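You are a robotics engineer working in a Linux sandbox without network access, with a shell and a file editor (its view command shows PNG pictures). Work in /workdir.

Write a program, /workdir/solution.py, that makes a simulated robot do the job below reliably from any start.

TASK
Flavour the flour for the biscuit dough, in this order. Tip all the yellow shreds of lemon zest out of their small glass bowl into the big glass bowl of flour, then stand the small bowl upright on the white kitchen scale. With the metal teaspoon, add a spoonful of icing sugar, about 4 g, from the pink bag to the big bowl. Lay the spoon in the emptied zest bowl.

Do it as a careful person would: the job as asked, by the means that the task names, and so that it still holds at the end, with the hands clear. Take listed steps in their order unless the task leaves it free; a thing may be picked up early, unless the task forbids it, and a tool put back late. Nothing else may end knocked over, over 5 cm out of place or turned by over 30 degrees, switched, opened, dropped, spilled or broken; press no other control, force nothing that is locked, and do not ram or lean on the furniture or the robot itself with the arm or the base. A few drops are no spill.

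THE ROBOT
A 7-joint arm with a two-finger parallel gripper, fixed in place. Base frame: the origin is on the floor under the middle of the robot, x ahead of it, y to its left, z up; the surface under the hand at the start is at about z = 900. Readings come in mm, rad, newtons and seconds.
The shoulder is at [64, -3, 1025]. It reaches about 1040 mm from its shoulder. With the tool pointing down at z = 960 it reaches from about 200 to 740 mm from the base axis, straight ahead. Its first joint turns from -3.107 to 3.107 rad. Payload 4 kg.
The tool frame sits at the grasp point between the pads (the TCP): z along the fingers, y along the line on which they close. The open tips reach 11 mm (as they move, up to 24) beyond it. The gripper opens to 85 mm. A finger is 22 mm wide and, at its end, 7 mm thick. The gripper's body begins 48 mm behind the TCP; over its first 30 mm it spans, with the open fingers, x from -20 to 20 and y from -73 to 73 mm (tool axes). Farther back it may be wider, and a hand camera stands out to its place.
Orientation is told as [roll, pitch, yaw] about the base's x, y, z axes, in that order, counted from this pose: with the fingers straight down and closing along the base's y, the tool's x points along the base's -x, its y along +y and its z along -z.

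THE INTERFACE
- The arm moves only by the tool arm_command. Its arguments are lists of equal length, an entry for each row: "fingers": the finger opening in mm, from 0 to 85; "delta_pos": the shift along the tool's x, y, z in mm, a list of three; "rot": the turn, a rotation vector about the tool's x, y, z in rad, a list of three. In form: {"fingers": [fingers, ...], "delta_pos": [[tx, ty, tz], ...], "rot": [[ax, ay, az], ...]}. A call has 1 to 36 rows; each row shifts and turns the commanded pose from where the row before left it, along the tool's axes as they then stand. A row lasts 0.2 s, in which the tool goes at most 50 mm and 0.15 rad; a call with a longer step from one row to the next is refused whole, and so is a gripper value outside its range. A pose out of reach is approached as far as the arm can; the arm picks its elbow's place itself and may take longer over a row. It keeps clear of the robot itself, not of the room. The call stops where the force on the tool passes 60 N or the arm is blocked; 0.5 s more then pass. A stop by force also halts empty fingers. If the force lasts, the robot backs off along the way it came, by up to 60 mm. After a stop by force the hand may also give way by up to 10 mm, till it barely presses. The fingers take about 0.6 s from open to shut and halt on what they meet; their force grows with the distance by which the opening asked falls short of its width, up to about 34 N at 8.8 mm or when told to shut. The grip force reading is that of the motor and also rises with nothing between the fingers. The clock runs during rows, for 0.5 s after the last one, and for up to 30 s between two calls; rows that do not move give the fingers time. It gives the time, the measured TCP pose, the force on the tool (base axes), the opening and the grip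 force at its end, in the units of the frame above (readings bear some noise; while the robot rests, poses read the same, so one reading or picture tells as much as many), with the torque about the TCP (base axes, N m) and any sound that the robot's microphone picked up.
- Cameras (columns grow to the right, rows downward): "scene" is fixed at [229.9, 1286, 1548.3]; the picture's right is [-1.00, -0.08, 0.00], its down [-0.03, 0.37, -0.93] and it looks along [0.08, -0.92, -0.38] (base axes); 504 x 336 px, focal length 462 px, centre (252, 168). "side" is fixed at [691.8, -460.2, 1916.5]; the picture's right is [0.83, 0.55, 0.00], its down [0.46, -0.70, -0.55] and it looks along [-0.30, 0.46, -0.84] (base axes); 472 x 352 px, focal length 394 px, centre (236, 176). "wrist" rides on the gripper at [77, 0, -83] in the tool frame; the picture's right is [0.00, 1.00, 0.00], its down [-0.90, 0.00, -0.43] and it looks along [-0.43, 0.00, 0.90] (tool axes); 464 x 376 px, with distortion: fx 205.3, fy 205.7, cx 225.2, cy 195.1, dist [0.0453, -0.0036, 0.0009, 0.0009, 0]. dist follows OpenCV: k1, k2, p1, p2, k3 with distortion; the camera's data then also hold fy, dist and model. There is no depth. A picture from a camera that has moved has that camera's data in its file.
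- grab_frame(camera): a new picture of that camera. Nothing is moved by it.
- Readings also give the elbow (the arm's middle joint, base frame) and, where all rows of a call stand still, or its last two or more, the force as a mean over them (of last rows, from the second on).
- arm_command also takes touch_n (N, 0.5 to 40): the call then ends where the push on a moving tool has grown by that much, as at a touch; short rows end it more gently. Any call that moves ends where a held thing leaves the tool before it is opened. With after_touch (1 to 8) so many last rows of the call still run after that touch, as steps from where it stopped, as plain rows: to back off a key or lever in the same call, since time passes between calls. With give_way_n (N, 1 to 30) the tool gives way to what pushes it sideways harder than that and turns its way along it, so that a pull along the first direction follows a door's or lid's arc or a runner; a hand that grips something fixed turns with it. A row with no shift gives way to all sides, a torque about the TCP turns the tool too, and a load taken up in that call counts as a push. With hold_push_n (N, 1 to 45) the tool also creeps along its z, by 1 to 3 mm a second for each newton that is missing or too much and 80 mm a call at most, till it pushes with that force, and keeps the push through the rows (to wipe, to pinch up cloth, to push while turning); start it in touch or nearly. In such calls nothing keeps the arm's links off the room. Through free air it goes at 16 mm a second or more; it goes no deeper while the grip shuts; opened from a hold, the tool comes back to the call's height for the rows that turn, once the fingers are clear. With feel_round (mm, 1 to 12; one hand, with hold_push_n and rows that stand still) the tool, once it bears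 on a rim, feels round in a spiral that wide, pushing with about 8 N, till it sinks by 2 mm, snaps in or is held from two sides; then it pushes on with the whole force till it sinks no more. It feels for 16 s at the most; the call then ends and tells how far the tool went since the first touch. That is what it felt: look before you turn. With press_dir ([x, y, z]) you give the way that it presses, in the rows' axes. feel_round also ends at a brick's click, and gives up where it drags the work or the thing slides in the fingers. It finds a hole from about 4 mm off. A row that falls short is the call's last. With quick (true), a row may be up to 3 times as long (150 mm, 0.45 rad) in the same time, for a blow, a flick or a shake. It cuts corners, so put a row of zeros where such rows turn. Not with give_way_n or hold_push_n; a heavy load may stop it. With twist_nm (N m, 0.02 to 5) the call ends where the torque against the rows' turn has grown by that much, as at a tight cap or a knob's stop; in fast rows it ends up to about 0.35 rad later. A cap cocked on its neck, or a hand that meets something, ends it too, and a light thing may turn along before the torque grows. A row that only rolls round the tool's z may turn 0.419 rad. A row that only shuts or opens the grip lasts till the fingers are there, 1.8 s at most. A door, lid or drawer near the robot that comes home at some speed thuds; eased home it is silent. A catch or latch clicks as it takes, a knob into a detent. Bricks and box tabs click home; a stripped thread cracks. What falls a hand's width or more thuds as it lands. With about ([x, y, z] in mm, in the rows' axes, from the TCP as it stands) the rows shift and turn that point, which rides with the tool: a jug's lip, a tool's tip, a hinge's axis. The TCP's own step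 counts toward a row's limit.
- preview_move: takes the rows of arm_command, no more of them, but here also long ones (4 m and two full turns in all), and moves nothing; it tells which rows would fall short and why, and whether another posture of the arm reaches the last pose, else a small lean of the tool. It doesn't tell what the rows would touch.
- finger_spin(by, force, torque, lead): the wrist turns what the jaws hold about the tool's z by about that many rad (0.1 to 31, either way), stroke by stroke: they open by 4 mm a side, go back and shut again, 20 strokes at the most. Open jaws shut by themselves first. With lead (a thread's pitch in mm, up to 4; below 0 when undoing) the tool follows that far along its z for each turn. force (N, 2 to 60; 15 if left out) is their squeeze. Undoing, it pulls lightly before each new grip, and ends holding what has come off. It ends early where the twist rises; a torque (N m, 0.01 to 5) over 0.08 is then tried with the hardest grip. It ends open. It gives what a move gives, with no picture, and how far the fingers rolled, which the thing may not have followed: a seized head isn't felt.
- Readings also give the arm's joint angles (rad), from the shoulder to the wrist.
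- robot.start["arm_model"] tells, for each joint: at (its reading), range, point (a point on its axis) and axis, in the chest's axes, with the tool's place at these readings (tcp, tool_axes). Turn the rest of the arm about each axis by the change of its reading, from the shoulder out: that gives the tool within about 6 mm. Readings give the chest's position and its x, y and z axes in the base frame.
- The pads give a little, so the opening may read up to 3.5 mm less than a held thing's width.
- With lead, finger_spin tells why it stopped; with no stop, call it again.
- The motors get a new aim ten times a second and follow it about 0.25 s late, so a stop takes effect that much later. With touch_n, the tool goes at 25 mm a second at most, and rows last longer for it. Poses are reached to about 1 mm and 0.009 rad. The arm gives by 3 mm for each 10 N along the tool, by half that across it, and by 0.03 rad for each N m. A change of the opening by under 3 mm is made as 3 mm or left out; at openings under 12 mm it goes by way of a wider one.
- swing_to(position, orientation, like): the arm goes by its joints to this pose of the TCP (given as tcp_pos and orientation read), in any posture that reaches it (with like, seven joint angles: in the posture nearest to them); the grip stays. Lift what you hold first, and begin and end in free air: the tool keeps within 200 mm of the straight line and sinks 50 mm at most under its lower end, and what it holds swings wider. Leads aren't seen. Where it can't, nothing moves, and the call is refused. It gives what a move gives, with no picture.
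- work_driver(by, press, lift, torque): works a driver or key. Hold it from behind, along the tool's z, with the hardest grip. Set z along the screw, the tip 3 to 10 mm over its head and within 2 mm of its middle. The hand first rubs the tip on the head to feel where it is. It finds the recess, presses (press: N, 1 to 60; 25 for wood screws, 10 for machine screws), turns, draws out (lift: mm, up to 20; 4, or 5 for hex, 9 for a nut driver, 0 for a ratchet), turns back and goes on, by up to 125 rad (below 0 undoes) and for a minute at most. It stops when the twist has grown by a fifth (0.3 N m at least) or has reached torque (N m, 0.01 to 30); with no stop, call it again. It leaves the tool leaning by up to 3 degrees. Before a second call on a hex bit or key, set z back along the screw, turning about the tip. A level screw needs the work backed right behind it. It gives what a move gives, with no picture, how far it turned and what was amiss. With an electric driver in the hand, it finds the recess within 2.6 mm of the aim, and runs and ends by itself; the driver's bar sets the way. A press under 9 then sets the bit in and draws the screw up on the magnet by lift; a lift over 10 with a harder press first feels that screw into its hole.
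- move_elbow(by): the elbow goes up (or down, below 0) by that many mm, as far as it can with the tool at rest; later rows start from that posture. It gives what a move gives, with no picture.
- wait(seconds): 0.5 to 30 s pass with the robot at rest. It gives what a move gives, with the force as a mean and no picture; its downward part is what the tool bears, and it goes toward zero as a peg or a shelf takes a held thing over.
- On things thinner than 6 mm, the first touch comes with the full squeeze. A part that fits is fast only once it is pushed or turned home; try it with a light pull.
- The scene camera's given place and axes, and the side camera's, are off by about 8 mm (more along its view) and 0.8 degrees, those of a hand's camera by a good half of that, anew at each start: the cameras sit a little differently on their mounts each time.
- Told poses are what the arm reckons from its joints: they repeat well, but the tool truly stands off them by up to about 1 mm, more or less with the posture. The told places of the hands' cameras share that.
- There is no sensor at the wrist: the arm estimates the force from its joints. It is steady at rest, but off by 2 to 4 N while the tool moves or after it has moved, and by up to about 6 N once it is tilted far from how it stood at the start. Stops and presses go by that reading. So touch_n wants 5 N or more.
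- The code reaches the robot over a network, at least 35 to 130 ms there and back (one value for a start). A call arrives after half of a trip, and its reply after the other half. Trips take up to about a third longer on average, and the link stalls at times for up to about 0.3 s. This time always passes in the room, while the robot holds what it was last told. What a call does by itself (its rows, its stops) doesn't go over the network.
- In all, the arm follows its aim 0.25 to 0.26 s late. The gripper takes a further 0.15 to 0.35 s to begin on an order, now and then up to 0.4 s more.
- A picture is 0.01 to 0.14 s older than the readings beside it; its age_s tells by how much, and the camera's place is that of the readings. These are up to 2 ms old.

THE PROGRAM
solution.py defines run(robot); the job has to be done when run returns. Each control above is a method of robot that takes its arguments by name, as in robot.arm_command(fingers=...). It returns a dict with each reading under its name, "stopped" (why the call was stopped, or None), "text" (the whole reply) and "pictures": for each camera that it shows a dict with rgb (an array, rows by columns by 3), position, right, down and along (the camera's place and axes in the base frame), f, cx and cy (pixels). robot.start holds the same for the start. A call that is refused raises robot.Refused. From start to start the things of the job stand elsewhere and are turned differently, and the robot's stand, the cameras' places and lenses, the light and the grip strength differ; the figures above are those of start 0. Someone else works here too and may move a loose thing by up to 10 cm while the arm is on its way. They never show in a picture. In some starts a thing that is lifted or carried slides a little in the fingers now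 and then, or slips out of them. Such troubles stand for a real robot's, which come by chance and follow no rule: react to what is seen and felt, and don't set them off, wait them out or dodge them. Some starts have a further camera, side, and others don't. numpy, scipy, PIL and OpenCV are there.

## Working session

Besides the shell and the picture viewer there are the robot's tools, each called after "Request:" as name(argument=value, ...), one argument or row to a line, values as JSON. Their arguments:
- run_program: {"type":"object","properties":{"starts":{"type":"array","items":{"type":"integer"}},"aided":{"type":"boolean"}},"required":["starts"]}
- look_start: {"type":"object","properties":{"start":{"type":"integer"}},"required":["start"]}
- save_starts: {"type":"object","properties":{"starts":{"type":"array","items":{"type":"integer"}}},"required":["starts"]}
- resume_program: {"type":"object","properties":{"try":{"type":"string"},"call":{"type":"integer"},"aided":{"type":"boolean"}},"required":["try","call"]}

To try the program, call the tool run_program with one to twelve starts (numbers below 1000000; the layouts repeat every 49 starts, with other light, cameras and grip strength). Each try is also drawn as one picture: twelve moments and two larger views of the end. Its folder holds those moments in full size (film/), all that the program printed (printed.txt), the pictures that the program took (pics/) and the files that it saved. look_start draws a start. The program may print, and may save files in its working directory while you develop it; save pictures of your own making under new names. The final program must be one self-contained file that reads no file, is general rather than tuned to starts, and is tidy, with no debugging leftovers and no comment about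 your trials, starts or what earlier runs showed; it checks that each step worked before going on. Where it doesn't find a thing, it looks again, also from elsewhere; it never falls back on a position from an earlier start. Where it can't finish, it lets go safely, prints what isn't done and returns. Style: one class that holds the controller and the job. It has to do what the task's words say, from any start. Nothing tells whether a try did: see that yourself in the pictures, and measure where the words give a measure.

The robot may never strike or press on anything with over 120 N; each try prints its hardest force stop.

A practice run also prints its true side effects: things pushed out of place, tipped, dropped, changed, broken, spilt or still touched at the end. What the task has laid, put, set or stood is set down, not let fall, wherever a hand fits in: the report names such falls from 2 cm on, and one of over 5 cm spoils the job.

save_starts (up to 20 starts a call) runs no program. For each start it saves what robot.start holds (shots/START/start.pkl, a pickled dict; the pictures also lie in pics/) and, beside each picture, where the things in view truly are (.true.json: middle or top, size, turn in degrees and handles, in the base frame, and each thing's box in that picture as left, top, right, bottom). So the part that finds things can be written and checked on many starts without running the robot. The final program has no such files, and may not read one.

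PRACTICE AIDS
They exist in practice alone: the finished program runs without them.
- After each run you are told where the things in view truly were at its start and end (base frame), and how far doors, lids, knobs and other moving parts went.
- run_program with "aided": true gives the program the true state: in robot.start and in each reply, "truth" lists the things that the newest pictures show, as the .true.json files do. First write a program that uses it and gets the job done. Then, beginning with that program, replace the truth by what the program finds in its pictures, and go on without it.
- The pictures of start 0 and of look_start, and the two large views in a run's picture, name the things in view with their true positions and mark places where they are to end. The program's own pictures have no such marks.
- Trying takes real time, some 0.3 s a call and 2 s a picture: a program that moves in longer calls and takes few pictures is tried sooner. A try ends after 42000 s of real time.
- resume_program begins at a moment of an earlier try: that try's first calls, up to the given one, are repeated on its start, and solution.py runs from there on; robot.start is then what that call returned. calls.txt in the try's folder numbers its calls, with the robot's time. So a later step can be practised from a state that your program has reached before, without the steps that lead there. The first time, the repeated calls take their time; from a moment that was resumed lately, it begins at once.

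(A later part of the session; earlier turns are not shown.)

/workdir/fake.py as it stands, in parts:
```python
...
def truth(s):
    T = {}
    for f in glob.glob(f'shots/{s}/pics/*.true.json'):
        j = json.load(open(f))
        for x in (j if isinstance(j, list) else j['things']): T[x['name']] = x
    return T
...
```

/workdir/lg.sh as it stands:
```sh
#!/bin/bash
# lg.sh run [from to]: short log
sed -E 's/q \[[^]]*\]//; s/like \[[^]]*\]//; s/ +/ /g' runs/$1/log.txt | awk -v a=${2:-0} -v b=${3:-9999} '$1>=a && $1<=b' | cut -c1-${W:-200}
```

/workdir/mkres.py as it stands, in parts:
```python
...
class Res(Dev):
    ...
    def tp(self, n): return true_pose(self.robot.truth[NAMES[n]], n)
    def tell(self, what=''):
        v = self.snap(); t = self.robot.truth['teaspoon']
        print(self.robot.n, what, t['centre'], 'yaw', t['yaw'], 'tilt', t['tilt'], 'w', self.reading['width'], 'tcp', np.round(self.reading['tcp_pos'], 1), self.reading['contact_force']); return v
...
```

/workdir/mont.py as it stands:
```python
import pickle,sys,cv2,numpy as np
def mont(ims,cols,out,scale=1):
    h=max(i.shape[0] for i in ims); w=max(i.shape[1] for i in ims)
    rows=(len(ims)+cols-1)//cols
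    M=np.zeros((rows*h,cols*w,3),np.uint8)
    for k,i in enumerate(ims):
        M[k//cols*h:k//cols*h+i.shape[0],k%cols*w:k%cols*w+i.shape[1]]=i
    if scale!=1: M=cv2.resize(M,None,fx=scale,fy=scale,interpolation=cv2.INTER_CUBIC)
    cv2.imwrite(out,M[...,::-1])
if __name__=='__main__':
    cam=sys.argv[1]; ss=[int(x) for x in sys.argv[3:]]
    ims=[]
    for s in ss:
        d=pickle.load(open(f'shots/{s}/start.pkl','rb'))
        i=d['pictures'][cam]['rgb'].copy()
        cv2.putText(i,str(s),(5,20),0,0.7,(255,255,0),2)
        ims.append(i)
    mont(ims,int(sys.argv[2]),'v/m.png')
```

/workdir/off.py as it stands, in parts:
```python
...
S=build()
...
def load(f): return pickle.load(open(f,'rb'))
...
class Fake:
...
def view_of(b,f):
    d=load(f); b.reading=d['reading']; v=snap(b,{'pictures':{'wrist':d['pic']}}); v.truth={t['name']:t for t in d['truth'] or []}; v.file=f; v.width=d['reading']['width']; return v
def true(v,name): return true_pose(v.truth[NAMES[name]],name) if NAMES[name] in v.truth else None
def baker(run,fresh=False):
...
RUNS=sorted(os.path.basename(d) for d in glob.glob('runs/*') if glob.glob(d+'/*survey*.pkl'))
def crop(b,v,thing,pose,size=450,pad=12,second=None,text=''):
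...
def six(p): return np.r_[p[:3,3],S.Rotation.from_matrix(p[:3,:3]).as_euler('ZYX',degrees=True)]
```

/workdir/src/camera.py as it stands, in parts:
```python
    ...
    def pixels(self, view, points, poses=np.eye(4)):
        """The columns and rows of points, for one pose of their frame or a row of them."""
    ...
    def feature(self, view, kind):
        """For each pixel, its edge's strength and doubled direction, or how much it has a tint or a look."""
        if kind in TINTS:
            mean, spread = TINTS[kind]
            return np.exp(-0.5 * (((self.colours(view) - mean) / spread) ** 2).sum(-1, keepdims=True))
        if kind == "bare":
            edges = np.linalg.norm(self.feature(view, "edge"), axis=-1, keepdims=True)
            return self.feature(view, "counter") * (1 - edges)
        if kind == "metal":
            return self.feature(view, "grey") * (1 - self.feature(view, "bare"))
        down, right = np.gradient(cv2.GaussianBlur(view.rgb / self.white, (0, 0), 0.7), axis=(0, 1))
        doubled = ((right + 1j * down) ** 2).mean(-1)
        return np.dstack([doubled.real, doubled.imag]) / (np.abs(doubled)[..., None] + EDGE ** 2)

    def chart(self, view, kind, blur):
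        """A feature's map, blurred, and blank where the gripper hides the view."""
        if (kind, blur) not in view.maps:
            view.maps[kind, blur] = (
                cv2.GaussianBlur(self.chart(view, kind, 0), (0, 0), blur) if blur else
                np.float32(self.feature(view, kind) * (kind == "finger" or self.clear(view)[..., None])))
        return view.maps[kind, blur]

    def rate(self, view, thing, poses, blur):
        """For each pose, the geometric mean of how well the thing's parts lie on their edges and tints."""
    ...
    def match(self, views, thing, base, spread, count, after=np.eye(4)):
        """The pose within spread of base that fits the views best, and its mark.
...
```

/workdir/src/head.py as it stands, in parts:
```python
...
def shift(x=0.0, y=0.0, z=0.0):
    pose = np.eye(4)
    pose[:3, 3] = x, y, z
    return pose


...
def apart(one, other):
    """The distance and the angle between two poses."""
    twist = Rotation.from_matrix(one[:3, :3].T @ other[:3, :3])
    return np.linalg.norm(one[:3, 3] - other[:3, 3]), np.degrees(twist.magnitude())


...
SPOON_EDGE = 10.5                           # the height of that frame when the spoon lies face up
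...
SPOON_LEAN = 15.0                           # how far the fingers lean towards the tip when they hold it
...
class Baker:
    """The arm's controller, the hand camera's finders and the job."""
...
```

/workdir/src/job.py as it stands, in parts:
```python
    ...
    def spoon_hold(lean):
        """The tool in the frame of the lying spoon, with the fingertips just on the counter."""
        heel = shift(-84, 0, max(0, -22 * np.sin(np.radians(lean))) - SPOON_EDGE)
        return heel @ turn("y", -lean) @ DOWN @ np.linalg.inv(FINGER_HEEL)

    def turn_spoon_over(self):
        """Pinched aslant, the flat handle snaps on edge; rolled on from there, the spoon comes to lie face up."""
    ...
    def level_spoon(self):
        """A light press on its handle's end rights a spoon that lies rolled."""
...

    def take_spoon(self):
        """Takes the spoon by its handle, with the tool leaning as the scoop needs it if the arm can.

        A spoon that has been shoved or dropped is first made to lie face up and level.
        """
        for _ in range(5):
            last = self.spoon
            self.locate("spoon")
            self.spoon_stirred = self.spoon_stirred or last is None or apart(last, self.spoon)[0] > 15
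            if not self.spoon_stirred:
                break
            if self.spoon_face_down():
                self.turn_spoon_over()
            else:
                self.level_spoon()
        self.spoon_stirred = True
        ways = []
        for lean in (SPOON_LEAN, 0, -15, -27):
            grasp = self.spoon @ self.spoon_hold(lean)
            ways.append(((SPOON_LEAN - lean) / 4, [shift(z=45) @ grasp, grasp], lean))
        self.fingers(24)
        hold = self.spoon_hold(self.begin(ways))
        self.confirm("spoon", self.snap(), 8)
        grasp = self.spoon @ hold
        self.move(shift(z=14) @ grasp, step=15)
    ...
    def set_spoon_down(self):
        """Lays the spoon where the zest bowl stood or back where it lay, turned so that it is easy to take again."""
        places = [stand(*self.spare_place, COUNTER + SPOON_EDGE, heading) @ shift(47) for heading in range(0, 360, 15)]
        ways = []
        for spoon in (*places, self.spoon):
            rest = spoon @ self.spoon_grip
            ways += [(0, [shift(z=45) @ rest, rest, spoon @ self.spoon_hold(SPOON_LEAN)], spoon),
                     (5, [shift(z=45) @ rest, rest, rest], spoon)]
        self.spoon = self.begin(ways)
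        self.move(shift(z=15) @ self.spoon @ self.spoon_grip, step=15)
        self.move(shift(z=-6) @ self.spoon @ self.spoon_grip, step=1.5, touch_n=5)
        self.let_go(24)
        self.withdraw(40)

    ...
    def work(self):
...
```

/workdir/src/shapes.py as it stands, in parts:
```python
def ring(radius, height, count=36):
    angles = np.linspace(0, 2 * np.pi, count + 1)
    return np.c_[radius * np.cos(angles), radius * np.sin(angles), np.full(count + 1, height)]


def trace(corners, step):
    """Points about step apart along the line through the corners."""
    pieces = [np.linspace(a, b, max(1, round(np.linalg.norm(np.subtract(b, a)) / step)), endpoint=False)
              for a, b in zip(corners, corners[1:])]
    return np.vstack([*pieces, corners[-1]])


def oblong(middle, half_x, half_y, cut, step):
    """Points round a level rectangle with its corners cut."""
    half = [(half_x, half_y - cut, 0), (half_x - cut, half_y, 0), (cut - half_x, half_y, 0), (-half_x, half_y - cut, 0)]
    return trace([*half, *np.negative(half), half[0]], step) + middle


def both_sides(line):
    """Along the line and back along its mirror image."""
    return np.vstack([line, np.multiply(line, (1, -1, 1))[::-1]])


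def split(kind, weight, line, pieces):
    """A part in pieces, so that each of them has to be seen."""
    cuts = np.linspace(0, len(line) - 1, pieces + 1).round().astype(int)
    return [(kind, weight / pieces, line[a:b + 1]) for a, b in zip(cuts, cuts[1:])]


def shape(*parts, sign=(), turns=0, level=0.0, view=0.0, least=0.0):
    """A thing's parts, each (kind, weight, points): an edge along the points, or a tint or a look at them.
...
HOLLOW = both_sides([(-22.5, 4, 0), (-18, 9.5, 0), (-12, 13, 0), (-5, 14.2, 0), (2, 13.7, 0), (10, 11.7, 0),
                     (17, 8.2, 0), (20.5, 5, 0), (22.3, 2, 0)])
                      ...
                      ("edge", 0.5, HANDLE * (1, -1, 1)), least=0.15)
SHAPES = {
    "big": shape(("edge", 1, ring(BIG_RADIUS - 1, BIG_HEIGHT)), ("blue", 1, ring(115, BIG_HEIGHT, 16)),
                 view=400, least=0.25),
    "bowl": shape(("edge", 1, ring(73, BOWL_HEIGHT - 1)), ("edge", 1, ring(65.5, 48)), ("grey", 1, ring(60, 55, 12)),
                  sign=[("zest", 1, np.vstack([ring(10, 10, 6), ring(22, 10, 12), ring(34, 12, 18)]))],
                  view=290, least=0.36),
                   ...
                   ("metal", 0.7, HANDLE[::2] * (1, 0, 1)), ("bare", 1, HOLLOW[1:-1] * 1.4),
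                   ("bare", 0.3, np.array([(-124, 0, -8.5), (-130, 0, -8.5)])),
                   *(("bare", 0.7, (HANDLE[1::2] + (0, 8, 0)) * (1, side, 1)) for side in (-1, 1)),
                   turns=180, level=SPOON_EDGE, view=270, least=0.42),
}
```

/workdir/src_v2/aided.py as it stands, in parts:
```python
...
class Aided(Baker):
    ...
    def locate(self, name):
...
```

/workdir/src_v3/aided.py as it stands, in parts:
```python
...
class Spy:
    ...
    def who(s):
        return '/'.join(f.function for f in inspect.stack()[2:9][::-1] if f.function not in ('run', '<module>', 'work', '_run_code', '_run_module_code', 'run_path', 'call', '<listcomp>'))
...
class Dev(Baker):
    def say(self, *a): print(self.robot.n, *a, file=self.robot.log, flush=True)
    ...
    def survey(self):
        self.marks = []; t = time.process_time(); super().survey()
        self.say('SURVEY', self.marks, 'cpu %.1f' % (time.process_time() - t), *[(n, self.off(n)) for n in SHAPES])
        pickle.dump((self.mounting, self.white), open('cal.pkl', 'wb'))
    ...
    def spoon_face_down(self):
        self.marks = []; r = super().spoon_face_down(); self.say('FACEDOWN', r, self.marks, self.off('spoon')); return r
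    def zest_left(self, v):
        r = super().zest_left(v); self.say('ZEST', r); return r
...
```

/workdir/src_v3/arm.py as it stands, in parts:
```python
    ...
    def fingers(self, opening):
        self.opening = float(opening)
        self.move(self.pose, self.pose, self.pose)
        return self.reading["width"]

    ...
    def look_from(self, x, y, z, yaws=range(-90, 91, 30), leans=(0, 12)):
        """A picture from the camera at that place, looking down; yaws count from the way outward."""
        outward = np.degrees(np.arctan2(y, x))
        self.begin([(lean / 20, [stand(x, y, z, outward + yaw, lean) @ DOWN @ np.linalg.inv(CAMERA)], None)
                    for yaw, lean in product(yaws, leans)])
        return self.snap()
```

```bash
cd /workdir && W=110 ./lg.sh 036_start317 | grep SURVEY | cut -c1-130; cat > t/wh.py <<'E'
import sys,json; sys.path.insert(0,'/workdir')
from off import *
run='036_start317'
st=load('shots/317/start.pkl'); b=S.Baker(Fake(st)); b.mounting,b.white=load(f'runs/{run}/cal.pkl')
T=S.SHAPES['spoon']; ims=[]
def parts(v,p): return [round(float(b.rate(v,S.shape(q),p[None],1)[0]),2) for q in T.parts]
for f in sorted(glob.glob(f'runs/{run}/[0-9]*.pkl')):
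    v=view_of(b,f)
    for name,c in (('spoon',(500,487)),('whisk',(639,-403))):
        u,w=b.pixels(v,np.array([[*c,905.]]))
        if not(30<u[0]<430 and 30<w[0]<260): continue
        p,m=b.match([v],T,S.shift(*c,910.5),(150,150,0,180,0,0),40000)
        print(os.path.basename(f)[:3],name,round(m,2),six(p)[[0,1,3]].round(),parts(v,p))
        ims.append(crop(b,v,T,p,size=280,pad=20,text=name))
mont(ims[-10:],5,'v/a.png')
E
python t/wh.py
```

```text
11 SURVEY [0.45] cpu 0.5 ('big', 'err [0. 0.] h 0 tilt 0') ('bowl', 'err [0. 0.] h 0 tilt 0') ('scale', 'err [
22 SURVEY [0.46, 0.48, 0.52, 0.52, 0.48] cpu 3.5 ('big', 'err [0. 0.] h 0 tilt 0') ('bowl', 'err [0. 0.] h 0 t
005 spoon 0.48 [492. 485. 168.] [0.26, 0.37, 0.26, 0.67, 0.67, 0.61, 0.9, 0.03, 0.79, 0.62]
007 spoon 0.45 [496. 481. 153.] [0.32, 0.24, 0.12, 0.69, 0.73, 0.28, 0.77, 0.17, 0.76, 0.89]
009 whisk 0.53 [ 702. -312.   69.] [0.2, 0.38, 0.36, 0.45, 0.52, 0.5, 0.79, 0.92, 0.76, 0.74]
011 whisk 0.5 [ 640. -402. -105.] [0.25, 0.28, 0.3, 0.65, 0.47, 0.5, 0.47, 0.96, 0.91, 0.78]
012 whisk 0.49 [ 648. -400. -141.] [0.2, 0.2, 0.32, 0.57, 0.62, 0.49, 0.52, 0.83, 0.72, 0.98]
016 spoon 0.48 [493. 485. 171.] [0.27, 0.4, 0.23, 0.66, 0.68, 0.57, 0.88, 0.03, 0.82, 0.61]
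018 spoon 0.46 [496. 480. 151.] [0.32, 0.19, 0.12, 0.72, 0.72, 0.26, 0.8, 0.35, 0.69, 0.98]
020 whisk 0.52 [ 703. -312.   68.] [0.23, 0.42, 0.34, 0.42, 0.59, 0.51, 0.74, 0.79, 0.65, 0.75]
022 whisk 0.48 [ 648. -399. -142.] [0.2, 0.2, 0.27, 0.59, 0.62, 0.46, 0.49, 0.88, 0.75, 0.99]
026 spoon 0.5 [497. 486. 165.] [0.28, 0.26, 0.37, 0.71, 0.65, 0.66, 0.9, 0.03, 0.68, 0.73]
030 spoon 0.51 [499. 484. 167.] [0.27, 0.25, 0.49, 0.66, 0.68, 0.67, 0.93, 0.03, 0.69, 0.64]
035 whisk 0.48 [ 641. -405. -133.] [0.21, 0.23, 0.38, 0.23, 0.64, 0.54, 0.58, 0.67, 0.87, 0.89]
039 whisk 0.52 [ 691. -295.   58.] [0.31, 0.22, 0.33, 0.52, 0.5, 0.48, 0.8, 0.88, 0.76, 0.74]
043 whisk 0.47 [ 662. -371. -145.] [0.16, 0.2, 0.22, 0.51, 0.51, 0.37, 0.75, 0.91, 0.81, 0.92]
048 spoon 0.5 [496. 486. 165.] [0.27, 0.23, 0.34, 0.71, 0.65, 0.65, 0.91, 0.03, 0.7, 0.73]
049 spoon 0.48 [498. 486. 165.] [0.26, 0.24, 0.33, 0.72, 0.66, 0.65, 0.92, 0.03, 0.58, 0.67]
```

View /workdir/v/a.png

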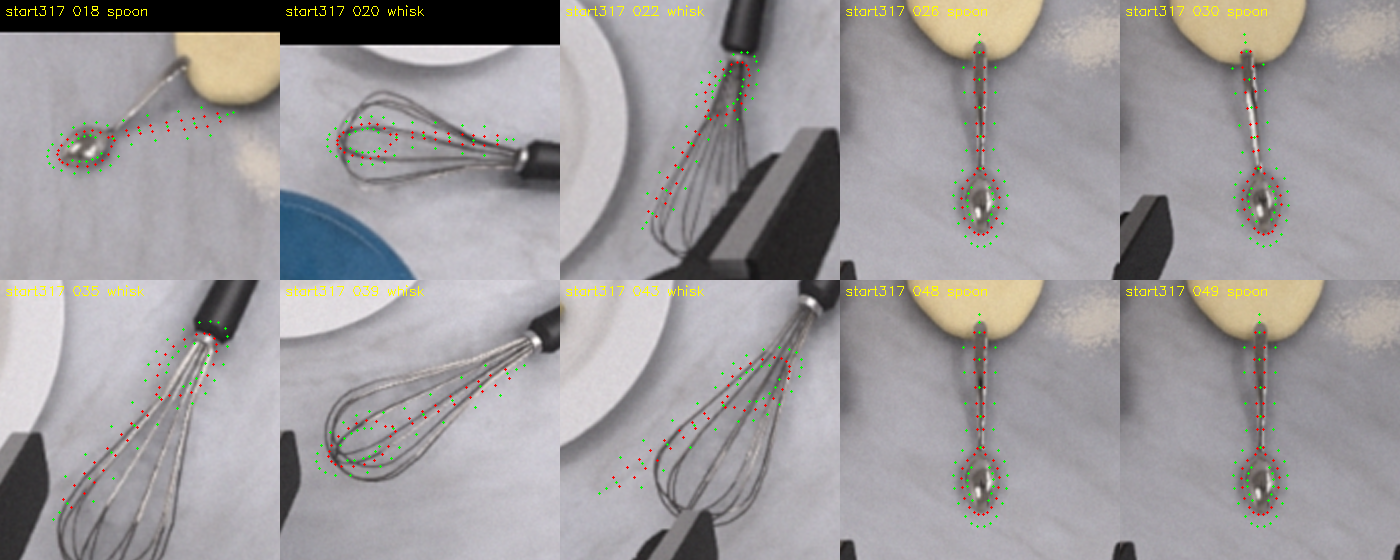

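```bash
cd /workdir && cat > t/sp2.py <<'E'
import sys; sys.path.insert(0,'/workdir')
from off import *
from multiprocessing import Pool
H,HA=S.HOLLOW,S.HANDLE
base=[*S.split("edge", 1, H, 2), ("edge", 0.7, S.both_sides(HA)),("metal", 0.7, H[1:7] * 0.7), ("metal", 0.7, H[11:17] * 0.7),("metal", 0.7, HA[::2] * (1, 0, 1)), ("bare", 1, H[1:-1] * 1.4),*(("bare", 0.7, (HA[1::2] + (0, 8, 0)) * (1, side, 1)) for side in (-1, 1))]
END=np.array([(-124, 0, -8.5), (-130, 0, -8.5)])
outer=S.oblong((-35,0,-10),80,27,18,4)
f0=S.Baker.feature
def feature(self,view,kind):
    if kind=='other': return 1-self.feature(view,'metal')
    if kind=='open': return cv2.erode(np.float32(self.feature(view,'bare')),np.ones((5,5)))[...,None]
    if kind=='solid': return cv2.erode(cv2.GaussianBlur(np.float32(self.feature(view,'metal')),(0,0),0.7),np.ones((3,3)))[...,None]
    return f0(self,view,kind)
S.Baker.feature=feature
mid=lambda s: S.trace([(-30,s*15,-10),(-95,s*17,-10)],8)
V={'0':base+[("bare",0.3,END)],
   '1':base+[("other",0.3,END)],
   '2':base+[("other",0.3,END)]+[("open",1,mid(s)) for s in (-1,1)]+S.split("open",1.5,H[1:-1]*(1.6,2,1),3),
   '3':base+[("other",0.3,END)]+[("solid",2,H*0.45)],
   '4':base+[("other",0.3,END)]+[("open",1,mid(s)) for s in (-1,1)]+S.split("open",1.5,H[1:-1]*(1.6,2,1),3)+[("solid",1.5,H*0.45)]}
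def one(run):
    n=int(run.split('start')[1])
    b=baker(run); out={k:[0,0,0] for k in V}
    vs=[v for v in b.views if hasattr(v,'truth')]
    tr=[true(v,'spoon') for v in vs if true(v,'spoon') is not None]
    if not tr: return None
    wh=[v.truth['whisk']['centre'][:2] for v in vs if 'whisk' in v.truth]
    for k,parts in V.items():
        T=S.shape(*parts)
        for v in vs:
            if true(v,'spoon') is not None:
                out[k][0]=max(out[k][0],b.match([v],T,true(v,'spoon'),(12,12,0,8,0,0),500)[1])
            if 'whisk' in v.truth:
                out[k][1]=max(out[k][1],b.match([v],T,S.shift(*wh[0],910.5),(130,130,0,180,0,0),15000)[1])
    return run,out
if __name__=='__main__':
    runs=[r for r in RUNS if os.path.exists(f'runs/{r}/cal.pkl') and int(r[:3])<37 and (int(r.split('start')[1])<60 or r.startswith('036'))]
    runs=list({r.split('_')[1]:r for r in runs}.values())
    R=[x for x in Pool(2).map(one,runs) if x]; print(len(R))
    for k in V:
        a=np.array([r[1][k] for r in R]); d=a[:,0]-a[:,1]
        print(k,'spoon min %.2f med %.2f | whisk max %.2f med %.2f | margin'%(a[:,0].min(),np.median(a[:,0]),a[:,1].max(),np.median(a[:,1])),np.sort(d)[:5].round(2),[np.round(r[1][k][:2],2) for r in R if '317' in r[0]])
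E
export OMP_NUM_THREADS=1 OPENBLAS_NUM_THREADS=1; time python t/sp2.py
```

```text
33
0 spoon min 0.49 med 0.63 | whisk max 0.52 med 0.48 | margin [-0.02  0.08  0.09  0.1   0.11] [array([0.49, 0.5 ], dtype=float32)]
1 spoon min 0.56 med 0.63 | whisk max 0.52 med 0.48 | margin [0.07 0.08 0.09 0.1  0.11] [array([0.57, 0.5 ], dtype=float32)]
2 spoon min 0.56 med 0.67 | whisk max 0.51 med 0.47 | margin [0.1  0.13 0.14 0.14 0.14] [array([0.65, 0.49], dtype=float32)]
3 spoon min 0.59 med 0.64 | whisk max 0.53 med 0.50 | margin [0.08 0.09 0.09 0.1  0.1 ] [array([0.59, 0.51], dtype=float32)]
4 spoon min 0.58 med 0.67 | whisk max 0.51 med 0.48 | margin [0.12 0.12 0.13 0.14 0.15] [array([0.65, 0.5 ], dtype=float32)]
real	0m40.552s
user	1m12.733s
sys	0m2.131s
```

```bash
cd /workdir && python - <<'E'
def edit(p,*pairs):
    s=open(p).read()
    for a,b in pairs:
        assert s.count(a)==1,(p,a); s=s.replace(a,b)
    open(p,'w').write(s)
edit('src/shapes.py',('''("bare", 0.3, np.array([(-124''','''("other", 0.3, np.array([(-124'''),
('''                   turns=180, level=SPOON_EDGE''','''                   sign=[*(("open", 1, trace([(-30, 15 * side, -10), (-95, 17 * side, -10)], 8)) for side in (-1, 1)),
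                         *split("open", 1.5, HOLLOW[1:-1] * (1.6, 2, 1), 3)],
                   turns=180, level=SPOON_EDGE'''),
('''SHAPES = {''','''HANDLE_ROOM = shape(*split("bare", 1, ring(22, -SPOON_EDGE)[:-1] - (102, 0, 0), 4), least=0.45)
SHAPES = {'''))
edit('src/camera.py',('''        if kind == "metal":
''','''        if kind == "open":
            return cv2.erode(self.chart(view, "bare", 0), np.ones((5, 5)))[..., None]
        if kind == "other":
            return 1 - self.feature(view, "metal")
        if kind == "metal":
'''))
s=open('src/job.py').read()
old=s[s.index('    def take_spoon(self):'):s.index('        self.spoon_stirred = True\n        ways = []')]
edit('src/job.py',(old,'''    def right_spoon(self, view):
        if self.rate(view, HANDLE_ROOM, self.spoon[None], 1)[0] < HANDLE_ROOM.least:
            raise RuntimeError("something lies by the end of the spoon's handle")
        if self.spoon_face_down():
            self.turn_spoon_over()
        else:
            self.level_spoon()

    def take_spoon(self):
        """A spoon that has been shoved or dropped is first laid face up and level, if need be at a better place."""
        for _ in range(6):
            last = self.spoon
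            view = self.locate("spoon")
            self.spoon_stirred = self.spoon_stirred or last is None or apart(last, self.spoon)[0] > 15
            if not self.spoon_stirred:
                self.grasp_spoon()
                return
            try:
                self.right_spoon(view)
            except RuntimeError:
                self.grasp_spoon()
                self.set_spoon_down()
        raise RuntimeError("the spoon does not come to lie level")

    def grasp_spoon(self):
        """Takes the spoon by its handle, with the tool leaning as the scoop needs it if the arm can."""
'''),
('''        for spoon in (*places, self.spoon):
            rest = spoon @ self.spoon_grip
            ways += [(0, [shift(z=45) @ rest, rest, spoon @ self.spoon_hold(SPOON_LEAN)], spoon),
                     (5, [shift(z=45) @ rest, rest, rest], spoon)]
''','''        for spoon in (*places, self.spoon):
            rest, cost = spoon @ self.spoon_grip, 10 * (spoon is self.spoon)
            ways += [(cost, [shift(z=45) @ rest, rest, spoon @ self.spoon_hold(SPOON_LEAN)], spoon),
                     (cost + 5, [shift(z=45) @ rest, rest, rest], spoon)]
'''))
edit('src/aided.py',('''    def zest_left(self, v):''','''    def right_spoon(self, v):
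        self.say('ROOM', self.rate(v, HANDLE_ROOM, self.spoon[None], 1).round(2)); super().right_spoon(v)
    def plan(self, *a, **k):
        try: return super().plan(*a, **k)
        except RuntimeError: self.say('NOWAY', self.robot.who()); raise
    def zest_left(self, v):'''))
E
cat > t/rm.py <<'E'
import sys; sys.path.insert(0,'/workdir')
from off import *
out=[]
for run in RUNS:
    if not os.path.exists(f'runs/{run}/cal.pkl'): continue
    fs=glob.glob(f'runs/{run}/*take_spoon.locate.look_from.pkl')+(glob.glob(f'runs/{run}/0[234]*experiment.look_from.pkl') if run.startswith('036') else [])
    if not fs: continue
    b=S.Baker(Fake(load('shots/0/start.pkl'))); b.mounting,b.white=load(f'runs/{run}/cal.pkl')
    for f in fs:
        v=view_of(b,f); p=true(v,'spoon')
        if p is not None: out.append((round(float(b.rate(v,S.HANDLE_ROOM,p[None],1)[0]),2),run[4:],os.path.basename(f)[:3]))
out.sort(); print(len(out),out[:14],out[len(out)//2])
E
python t/rm.py; cat > src/x_job.py <<'E'
def experiment(self):
    self.fingers(85); self.survey(); self.tell('')
    for n in SHAPES: setattr(self, n, self.tp(n))
    self.spare_place = self.spare_place or (440, 130)
    self.spoon = None; self.work()
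E
python mkres.py 034_start317 82 x_job
```

```text
166 [(0.03, 'start1', '066'), (0.03, 'start16', '119'), (0.03, 'start317', '035'), (0.03, 'start317', '039'), (0.03, 'start317', '043'), (0.11, 'start12', '188'), (0.25, 'start12', '362'), (0.33, 'start317', '030'), (0.35, 'start12', '192'), (0.35, 'start317', '048'), (0.37, 'start12', '245'), (0.37, 'start317', '026'), (0.4, 'start12', '233'), (0.42, 'start0', '062')] (0.84, 'start12', '278')
```

Request:
resume_program(
  try="034_start317",
  call=82,
  aided=true,
)

```text
start 317: the program ran to its end; ended at 426 s after 134 calls; force stops 0; side effects: none; picture: runs/037_start317/film.png
truly, at the start (base frame, mm): zest bowl middle [440.0, 130.0, 933.0], turned -90.0 degrees; glass mixing bowl middle [530.0, -130.0, 959.0], turned -90.0 degrees; kitchen scale pan top [703.0, 106.0, 918.0], turned -87.0 degrees; teaspoon middle [382.0, 497.0, 907.0], turned -150.0 degrees; bag of icing sugar middle [390.0, -340.0, 969.0], turned -165.0 degrees; kitchen scale tare button middle [602.0, 45.0, 919.0], slid to -0.0 (shut 0.0, open 2.0)
truly, at the end (base frame, mm): zest bowl middle [722.0, 122.0, 951.0], turned -131.0 degrees; glass mixing bowl middle [530.0, -130.0, 959.0], turned -90.0 degrees; kitchen scale pan top [703.0, 106.0, 918.0], turned -87.0 degrees; teaspoon middle [739.0, 132.0, 960.0], turned -150.0 degrees; bag of icing sugar middle [390.0, -340.0, 969.0], turned -165.0 degrees; kitchen scale middle [685.0, 105.0, 909.0], turned -87.0 degrees; kitchen scale tare button middle [602.0, 45.0, 919.0], slid to -0.0 (shut 0.0, open 2.0); pastry brush middle [700.0, 310.0, 906.0], turned -2.0 degrees; icing bowl middle [905.0, 195.0, 927.0], turned -90.0 degrees; filling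 bowl middle [900.0, 50.0, 927.0], turned -90.0 degrees; biscuit dough middle [650.0, 450.0, 912.0]; ring biscuit middle [848.0, 390.0, 909.0], turned -5.0 degrees; round biscuit middle [890.0, 366.0, 909.0], turned -90.0 degrees; ring biscuit middle [848.0, 439.0, 909.0], turned -22.0 degrees; biscuit plate middle [890.0, 415.0, 912.0], turned -90.0 degrees; round biscuit middle [932.0, 390.0, 909.0], turned -74.0 degrees
truly, parts that move: kitchen scale tare button slides from 0 (shut) to 2 (open) mm: -0 at the start, -0 to -0 on the way, -0 at the end; top baking unit drawer slides from 0 (shut) to 475 (open) mm: 0 at the start, 0 to 0 on the way, 0 at the end; second baking unit drawer slides from 0 (shut) to 475 (open) mm: 0 at the start, 0 to 0 on the way, 0 at the end; cooker front left knob turns from 180 (shut) to 0 (open) degrees: 180 at the start, 180 to 180 on the way, 180 at the end
12  [542.0, 476.0, 910.0] yaw 165.0 tilt 174 w 85.2 tcp [ 445.2 -313.6 1221.5] [1.4, 1.8, 0.1]
Done.
```

```bash
cd /workdir && ls && wc -l src/* && cat src/job.py
```

```text
cal.py
chk.py
dev.py
e1.py
fake.py
fix0_4.npy
fix10_3.npy
fix10_6.npy
geo.py
kin.py
lcd.py
lg.sh
lib.py
mk.py
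mkexp.py
mkres.py
mont.py
off.py
p1.py
p2.py
p3.py
p4.py
p5.py
p6.py
p7.py
p8.py
p9.py
pics
runs
shots
show.py
show2.py
sm.sh
solution.py
src
src_v1
src_v2
src_v3
start0
sug.py
sugdata.py
t
tab.py
v
var.py
xs.sh
z.py
   66 src/aided.py
  194 src/arm.py
  115 src/camera.py
   10 src/exp_base.py
  113 src/finders.py
  115 src/head.py
  386 src/job.py
   77 src/shapes.py
   38 src/weigh_dev.py
   30 src/x_flip.py
    5 src/x_job.py
   10 src/x_look.py
   24 src/x_shake.py
   36 src/x_weigh.py
 1219 total
    # ---- Holding ----

    def check_grip(self):
        if self.reading["width"] < 1.2:
            raise RuntimeError(f"the {TITLES[self.held]} left the fingers")

    def withdraw(self, height):
        self.move(shift(z=height) @ self.pose, step=12)

    def let_go(self, opening):
        self.fingers(opening)
        self.held = None

    # ---- The zest ----

    @staticmethod
    def bowl_pose(x, y, foot, heading):
        return stand(x, y, foot + BOWL_HEIGHT, heading) @ BOWL_GRIP

    def held_bowl(self):
        """The place and the heading of the bowl in the hand."""
        rim = self.pose @ np.linalg.inv(BOWL_GRIP)
        return *rim[:2, 3], (heading_of(rim @ turn("z", 90)) - 120) % 360 + 30

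    def pour_pose(self, heading, tilt, ahead=0.0, rise=0.0):
        """The lip stays over the middle of the big bowl, higher while the small bowl hangs below it."""
        lip = COUNTER + BIG_HEIGHT + 57 + 0.8 * max(0, 60 - tilt) + rise
        return stand(*self.big[:2, 3], lip, heading) @ stand(ahead, 0, 0, 0, tilt) @ shift(-BOWL_RADIUS) @ BOWL_GRIP

    def pour_way(self, x, y, heading, pouring):
        """Up, over the big bowl and ever steeper; the last four poses are the ends of two slanting shakes."""
        over = self.pour_pose(pouring, 0) @ np.linalg.inv(BOWL_GRIP)
        halfway = self.bowl_pose(*(over[:2, 3] + (x, y)) / 2, CARRY, (heading + pouring) / 2)
        return [self.bowl_pose(x, y, CARRY, heading), halfway,
                *(self.pour_pose(pouring, tilt) for tilt in (0, 20, 40, 60, 80, 100, 120, 136)),
                *(self.pour_pose(pouring, 136, *end) for end in ((35, 35), (-35, -5), (-20, 55), (15, -10)))]

    def take_bowl(self):
        """Takes the zest bowl by its rim, from a side that lets the arm pour."""
        self.seek("bowl")
        if self.bowl[2, 3] == COUNTER:
            self.locate("scale")
        self.locate("bowl")
        x, y, foot = self.bowl[:3, 3]
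        if foot == COUNTER:
            self.spare_place = x, y
        ways = []
        for heading, pouring in product(range(45, 346, 15), range(45, 136, 15)):
            grasp = self.bowl_pose(x, y, foot, heading)
            poses = [shift(z=60) @ grasp, grasp, *self.pour_way(x, y, heading, pouring)]
            ways.append((abs(heading - 100) / 300, poses, heading))
        self.fingers(42)
        heading = self.begin(ways, but="bowl")
        self.confirm("bowl", self.snap(), 15)
        grasp = self.bowl_pose(*self.bowl[:3, 3], heading)
        self.move(shift(z=35) @ grasp)
        if self.move(grasp, step=5, touch_n=8):
            raise RuntimeError("a finger met the zest bowl")
        if not 3 < self.fingers(0) < 12:
            self.fingers(42)
            raise RuntimeError("the fingers missed the zest bowl's rim")
        self.held = "bowl"
        self.move(shift(z=15) @ grasp, step=5)
        self.move(self.bowl_pose(*self.bowl[:2, 3], CARRY, heading), step=20)
        self.check_grip()

    def tip_zest(self):
        self.seek(*SHAPES)
        self.locate("big")
        self.take_bowl()
        for _ in range(3):
            ways = [(0, self.pour_way(*self.held_bowl(), pouring), None) for pouring in range(45, 136, 15)]
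            poses = self.plan(ways, swing=False)[0]
            self.move(*poses[:3], step=25, angle=5)
            self.check_grip()
            if self.recheck("big", self.snap()) < 20:
                break
        else:
            raise RuntimeError("the big bowl does not stay in one place")
        self.move(*poses[3:-4], angle=4)
        shakes = (poses[-4:-2] * 3 + poses[-2:]) * 2
        self.move(*np.repeat(shakes, 2, axis=0), poses[-5], step=150, quick=True)
        self.pours += 1
        self.move(*poses[-6:1:-1])
        self.check_grip()

    def bowl_way(self, x, y, foot):
        """From the hand's place to a stop short of the goal, with a view of it, then over and onto it."""
        *here, start = self.held_bowl()
        ways = []
        for change in range(-150, 151, 15):
            heading = start + change
            short = (stand(x, y, 0, heading) @ shift(-60))[:2, 3]
            ways.append((abs(change) / 200, [self.bowl_pose(*(short + here) / 2, CARRY, start + change / 2),
                                             self.bowl_pose(*short, CARRY, heading),
                                             self.bowl_pose(x, y, CARRY, heading),
                                             self.bowl_pose(x, y, foot, heading)], None))
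        return self.plan(ways, swing=False)[0]

    def set_bowl_down(self, over, rest):
        self.move(over, shift(z=32) @ rest, step=20)
        if not self.move(shift(z=-25) @ rest, step=2, touch_n=5):
            raise RuntimeError("the zest bowl met nothing to stand on")
        self.let_go(34)
        self.bowl = shift(*(rest @ np.linalg.inv(BOWL_GRIP) @ shift(z=-BOWL_HEIGHT))[:3, 3].round())
        self.withdraw(60)

    def stand_bowl(self):
        if not self.held:
            self.take_bowl()
        for _ in range(3):
            poses = self.bowl_way(*self.scale[:3, 3])
            self.move(*poses[:2], step=25)
            self.check_grip()
            if self.recheck("scale", self.snap()) < 12:
                break
        else:
            raise RuntimeError("the scale does not stay in one place")
        self.set_bowl_down(*poses[2:])
        if self.zest_left(self.locate("bowl")):
            if self.pours < 4:
                self.done.clear()
                raise RuntimeError("some zest is still in its bowl")
            self.shortfalls.add("tip out the last of the zest")
        if apart(self.bowl, self.scale)[0] > 35:
            raise RuntimeError("the zest bowl stands off the middle of the scale")

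    # ---- The spoon ----

    @staticmethod
    def spoon_hold(lean):
        """The tool in the frame of the lying spoon, with the fingertips just on the counter."""
        heel = shift(-84, 0, max(0, -22 * np.sin(np.radians(lean))) - SPOON_EDGE)
        return heel @ turn("y", -lean) @ DOWN @ np.linalg.inv(FINGER_HEEL)

    def turn_spoon_over(self):
        """Pinched aslant, the flat handle snaps on edge; rolled on from there, the spoon comes to lie face up."""
        ways = []
        for side, yaw, lean, nearer in product((-1, 1), (0, 180), (0, -20, 20), (0, 0.12, 0.25)):
            pinch, drop = (self.spoon @ stand(-95, 0, -SPOON_EDGE, 0, 0, side * roll) @ turn("y", lean)
                           @ turn("z", yaw) @ DOWN @ shift(z=-21) for roll in (32, -40))
            drop[:2, 3] *= 1 - nearer
            ways.append((abs(lean) / 30 + 5 * nearer,
                         [shift(z=60) @ pinch, shift(z=30) @ pinch, shift(z=35) @ drop], (pinch, drop)))
        self.fingers(20)
        pinch, drop = self.begin(ways)
        self.move(shift(z=25) @ pinch)
        self.move(shift(z=9) @ pinch, step=2, touch_n=5)
        self.fingers(0)
        self.move(shift(z=25) @ pinch, shift(z=25) @ drop, step=10, angle=5)
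        self.move(shift(z=10) @ drop, step=2, touch_n=5)
        self.fingers(24)
        self.withdraw(40)

    def level_spoon(self):
        """A light press on its handle's end rights a spoon that lies rolled."""
        ways = []
        for yaw, lean in product((0, 90, -90, 180), (0, -20, 20, 35)):
            press = (self.spoon @ stand(-102, 0, 11 * abs(np.sin(np.radians(lean))) - SPOON_EDGE, 0, lean - 8)
                     @ turn("z", yaw) @ DOWN @ shift(z=-24))
            ways.append((abs(yaw) / 90 + abs(lean) / 8, [shift(z=50) @ press, shift(z=16) @ press], press))
        self.fingers(0)
        press = self.begin(ways)
        self.move(shift(z=16) @ press, step=15)
        self.move(shift(z=-3) @ press, step=1.5, touch_n=6)
        self.withdraw(40)
        self.spoon_stirred = False

    def right_spoon(self, view):
        if self.rate(view, HANDLE_ROOM, self.spoon[None], 1)[0] < HANDLE_ROOM.least:
            raise RuntimeError("something lies by the end of the spoon's handle")
        if self.spoon_face_down():
            self.turn_spoon_over()
        else:
            self.level_spoon()

    def take_spoon(self):
        """A spoon that has been shoved or dropped is first laid face up and level, if need be at a better place."""
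        for _ in range(6):
            last = self.spoon
            view = self.locate("spoon")
            self.spoon_stirred = self.spoon_stirred or last is None or apart(last, self.spoon)[0] > 15
            if not self.spoon_stirred:
                self.grasp_spoon()
                return
            try:
                self.right_spoon(view)
            except RuntimeError:
                self.grasp_spoon()
                self.set_spoon_down()
        raise RuntimeError("the spoon does not come to lie level")

    def grasp_spoon(self):
        """Takes the spoon by its handle, with the tool leaning as the scoop needs it if the arm can."""
        self.spoon_stirred = True
        ways = []
        for lean in (SPOON_LEAN, 0, -15, -27):
            grasp = self.spoon @ self.spoon_hold(lean)
            ways.append(((SPOON_LEAN - lean) / 4, [shift(z=45) @ grasp, grasp], lean))
        self.fingers(24)
        hold = self.spoon_hold(self.begin(ways))
        self.confirm("spoon", self.snap(), 8)
        grasp = self.spoon @ hold
        self.move(shift(z=14) @ grasp, step=15)
        self.move(shift(z=-5) @ grasp, step=1.5, touch_n=5)
        if abs(self.pose[2, 3] - grasp[2, 3]) > 3.5:
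            raise RuntimeError("the fingers did not get down beside the spoon")
        self.move(shift(z=0.5) @ self.pose)
        self.confirm("spoon", self.snap(), 6)
        if self.fingers(0) < 5:
            self.fingers(24)
            raise RuntimeError("the fingers missed the spoon's handle")
        self.held = "spoon"
        self.spoon_grip = self.first_grip = hold
        self.move(shift(z=35) @ self.pose, step=8)
        self.check_grip()
        self.gauge_spoon(self.snap())

    def holds_for_scooping(self):
        distance, angle = apart(self.spoon_grip, self.spoon_hold(SPOON_LEAN))
        return self.held == "spoon" and distance < 18 and angle < 14

    def set_spoon_down(self):
        """Lays the spoon where the zest bowl stood or back where it lay, turned so that it is easy to take again."""
        places = [stand(*self.spare_place, COUNTER + SPOON_EDGE, heading) @ shift(47) for heading in range(0, 360, 15)]
        ways = []
        for spoon in (*places, self.spoon):
            rest, cost = spoon @ self.spoon_grip, 10 * (spoon is self.spoon)
            ways += [(cost, [shift(z=45) @ rest, rest, spoon @ self.spoon_hold(SPOON_LEAN)], spoon),
                     (cost + 5, [shift(z=45) @ rest, rest, rest], spoon)]
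        self.spoon = self.begin(ways)
        self.move(shift(z=15) @ self.spoon @ self.spoon_grip, step=15)
        self.move(shift(z=-6) @ self.spoon @ self.spoon_grip, step=1.5, touch_n=5)
        self.let_go(24)
        self.withdraw(40)

    def spoon_pose(self, place, heading, ahead, height, pitch, roll=0.0):
        """The tool's pose that puts the spoon's hollow ahead of place and height over its foot."""
        return stand(*place[:3, 3], heading) @ stand(ahead, 0, height, 0, pitch, roll) @ self.spoon_grip

    # ---- The sugar ----

    def scoop_way(self, heading, level):
        """In steeply, forward through the sugar, then out as flat as the bag's rear edge allows."""
        keys = [(0, 185, 68), (-3, 115, 70), (0, self.dip + 3, 70)]
        for height in (*np.linspace(self.dip, 155, 9), 195):
            pitch = np.interp(height, (60, 80, 100, 110, 140, 155), (61, 53, 43, 36, 10, 2))
            keys.append((np.interp(height, (80, 155), (22, 10)), height, max(pitch, level)))
        return [self.spoon_pose(self.bag, heading, *key) for key in keys]

    def carry_way(self, place, heading, level, tipping):
        middle = shift(*(place[:3, 3] + self.big[:3, 3]) / 2)
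        return [self.spoon_pose(place, heading, 8, 175, level),
                self.spoon_pose(middle, (heading + tipping) / 2, 0, 175, level),
                *(self.spoon_pose(self.big, tipping, 0, height, pitch)
                  for height, pitch in ((165, level), (135, 30), (122, 50), (122, 76)))]

    def empty_spoon(self, *poses):
        """Tips the spoon through the poses and jogs it."""
        self.move(*poses, step=10, angle=4)
        self.move(*[shift(z=20) @ self.pose, self.pose] * 2)

    def scoop(self):
        """Scoops deeper or shallower till the spoon bears the amount wanted; gives its heading and pitch."""
        ways = []
        for side, skew, level in product((0, 180), (0, -10, 10, -20, 20), (5, 15, 25)):
            heading = heading_of(self.bag) + side + skew
            poses = self.scoop_way(heading, level)
            ways += [(abs(skew) / 15 + level / 30 + abs(change) / 200,
                      [poses[-1], *poses, *self.carry_way(self.bag, heading, level, heading + change)],
                      (heading, level)) for change in (-60, 0, 60)]
        heading, level = self.begin(ways, but="bag")
        for _ in range(10):
            hover, empty = self.pose, self.snap()
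            self.confirm("bag", empty, 20)
            self.gauge_spoon(empty)
            if not self.holds_for_scooping():
                raise RuntimeError("the spoon has slid too far in the fingers")
            poses = self.scoop_way(heading, level)
            self.move(poses[0], step=20)
            self.move(poses[1], step=15, angle=4)
            self.move(*poses[2:-1], hover, step=5, angle=2.5)
            self.check_grip()
            loaded = self.snap()
            if abs(loaded.width - empty.width) < 0.25:
                grams = self.weigh(empty, loaded)
                if SUGAR_WANTED[0] <= grams <= SUGAR_WANTED[1]:
                    return heading, level
                self.dip = np.clip(self.dip + np.clip(2 * (grams - np.mean(SUGAR_WANTED)), -7, 7), 58, 105)
            self.empty_spoon(*poses[-2:-7:-1], poses[1])
            self.move(poses[0], poses[-1], step=20)
        raise RuntimeError("no fitting spoonful came out of the bag")

    def add_sugar(self):
        self.locate("big")
        self.locate("bag")
        self.take_spoon()
        if not self.holds_for_scooping():
            self.set_spoon_down()
            self.take_spoon()
        heading, level = self.scoop()
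        place = self.bag
        for _ in range(3):
            ways = [(abs(change) / 200, self.carry_way(place, heading, level, heading + change), heading + change)
                    for change in range(-105, 106, 15)]
            poses, heading, _ = self.plan(ways, swing=False, but="bag")
            self.move(*poses[:3], step=14, angle=3)
            self.check_grip()
            place = self.big
            loaded = self.snap()
            if (self.find("big", loaded, ease=0.8) or 0) < 25:
                break
        for _ in range(3):
            self.empty_spoon(*poses[3:])
            self.done.add("add the sugar")
            self.move(*poses[-2:1:-1])
            if self.weigh(self.snap(), loaded) > SUGAR_WANTED[0] / 2:
                return
        self.shortfalls.add("get all the sugar off the spoon")

    def lay_spoon(self):
        if not self.held:
            if self.spoon_in_bowl(self.locate("bowl")):
                return
            self.take_spoon()
        ways = []
        for heading, roll in product(range(0, 360, 15), (0, -12, 12, -24, 24)):
            rest = self.spoon_pose(self.bowl, heading, *SPOON_REST, roll)
            ways.append((abs(roll) / 20, [shift(z=85) @ rest, rest], (heading, roll)))
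        heading, roll = self.begin(ways, but="bowl")
        view = self.snap()
        self.confirm("bowl", view, 15)
        self.gauge_spoon(view)
        rest = self.spoon_pose(self.bowl, heading, *SPOON_REST, roll)
        self.move(shift(z=20) @ rest, step=15)
        self.move(rest, step=2, touch_n=5)
        self.let_go(30)
        self.spoon = None
        self.withdraw(65)
        if not self.spoon_in_bowl(self.locate("bowl")):
            raise RuntimeError("the spoon is not to be seen in the zest bowl")

    # ---- The job ----

    def free_hand(self):
        """Sets down whatever is still held, where the zest bowl stood, and draws the hand up."""
        if self.held and self.reading["width"] < 1.2:
            setattr(self, self.held, None)
            self.held = None
        if self.held == "bowl":
            x, y, heading = self.held_bowl()
            self.move(self.bowl_pose(x, y, CARRY, heading), step=20, angle=4)
            poses = self.bowl_way(*self.spare_place, COUNTER)
            self.move(*poses[:2], step=25)
            self.set_bowl_down(*poses[2:])
        elif self.held == "spoon":
            self.set_spoon_down()
        elif self.pose[2, 3] < COUNTER + 120:
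            self.fingers(max(self.opening, 24))
            self.withdraw(55)
        self.rise(COUNTER + 220)

    def work(self):
        steps = {"tip the zest into the flour": self.tip_zest, "stand its bowl on the scale": self.stand_bowl,
                 "add the sugar": self.add_sugar, "lay the spoon in the bowl": self.lay_spoon}
        while self.setbacks < 12:
            try:
                self.free_hand()
                for name, step in steps.items():
                    if name not in self.done:
                        step()
                        self.done.add(name)
                break
            except (RuntimeError, self.robot.Refused) as trouble:
                print("Setback:", trouble)
                self.setbacks += 1
        try:
            self.free_hand()
        except (RuntimeError, self.robot.Refused) as trouble:
            print("The hand could not be freed:", trouble)
        left = [name for name in steps if name not in self.done] + sorted(self.shortfalls)
        print("Not done: " + "; ".join(left) if left else "Done.")


def run(robot):
    Baker(robot).work()
```

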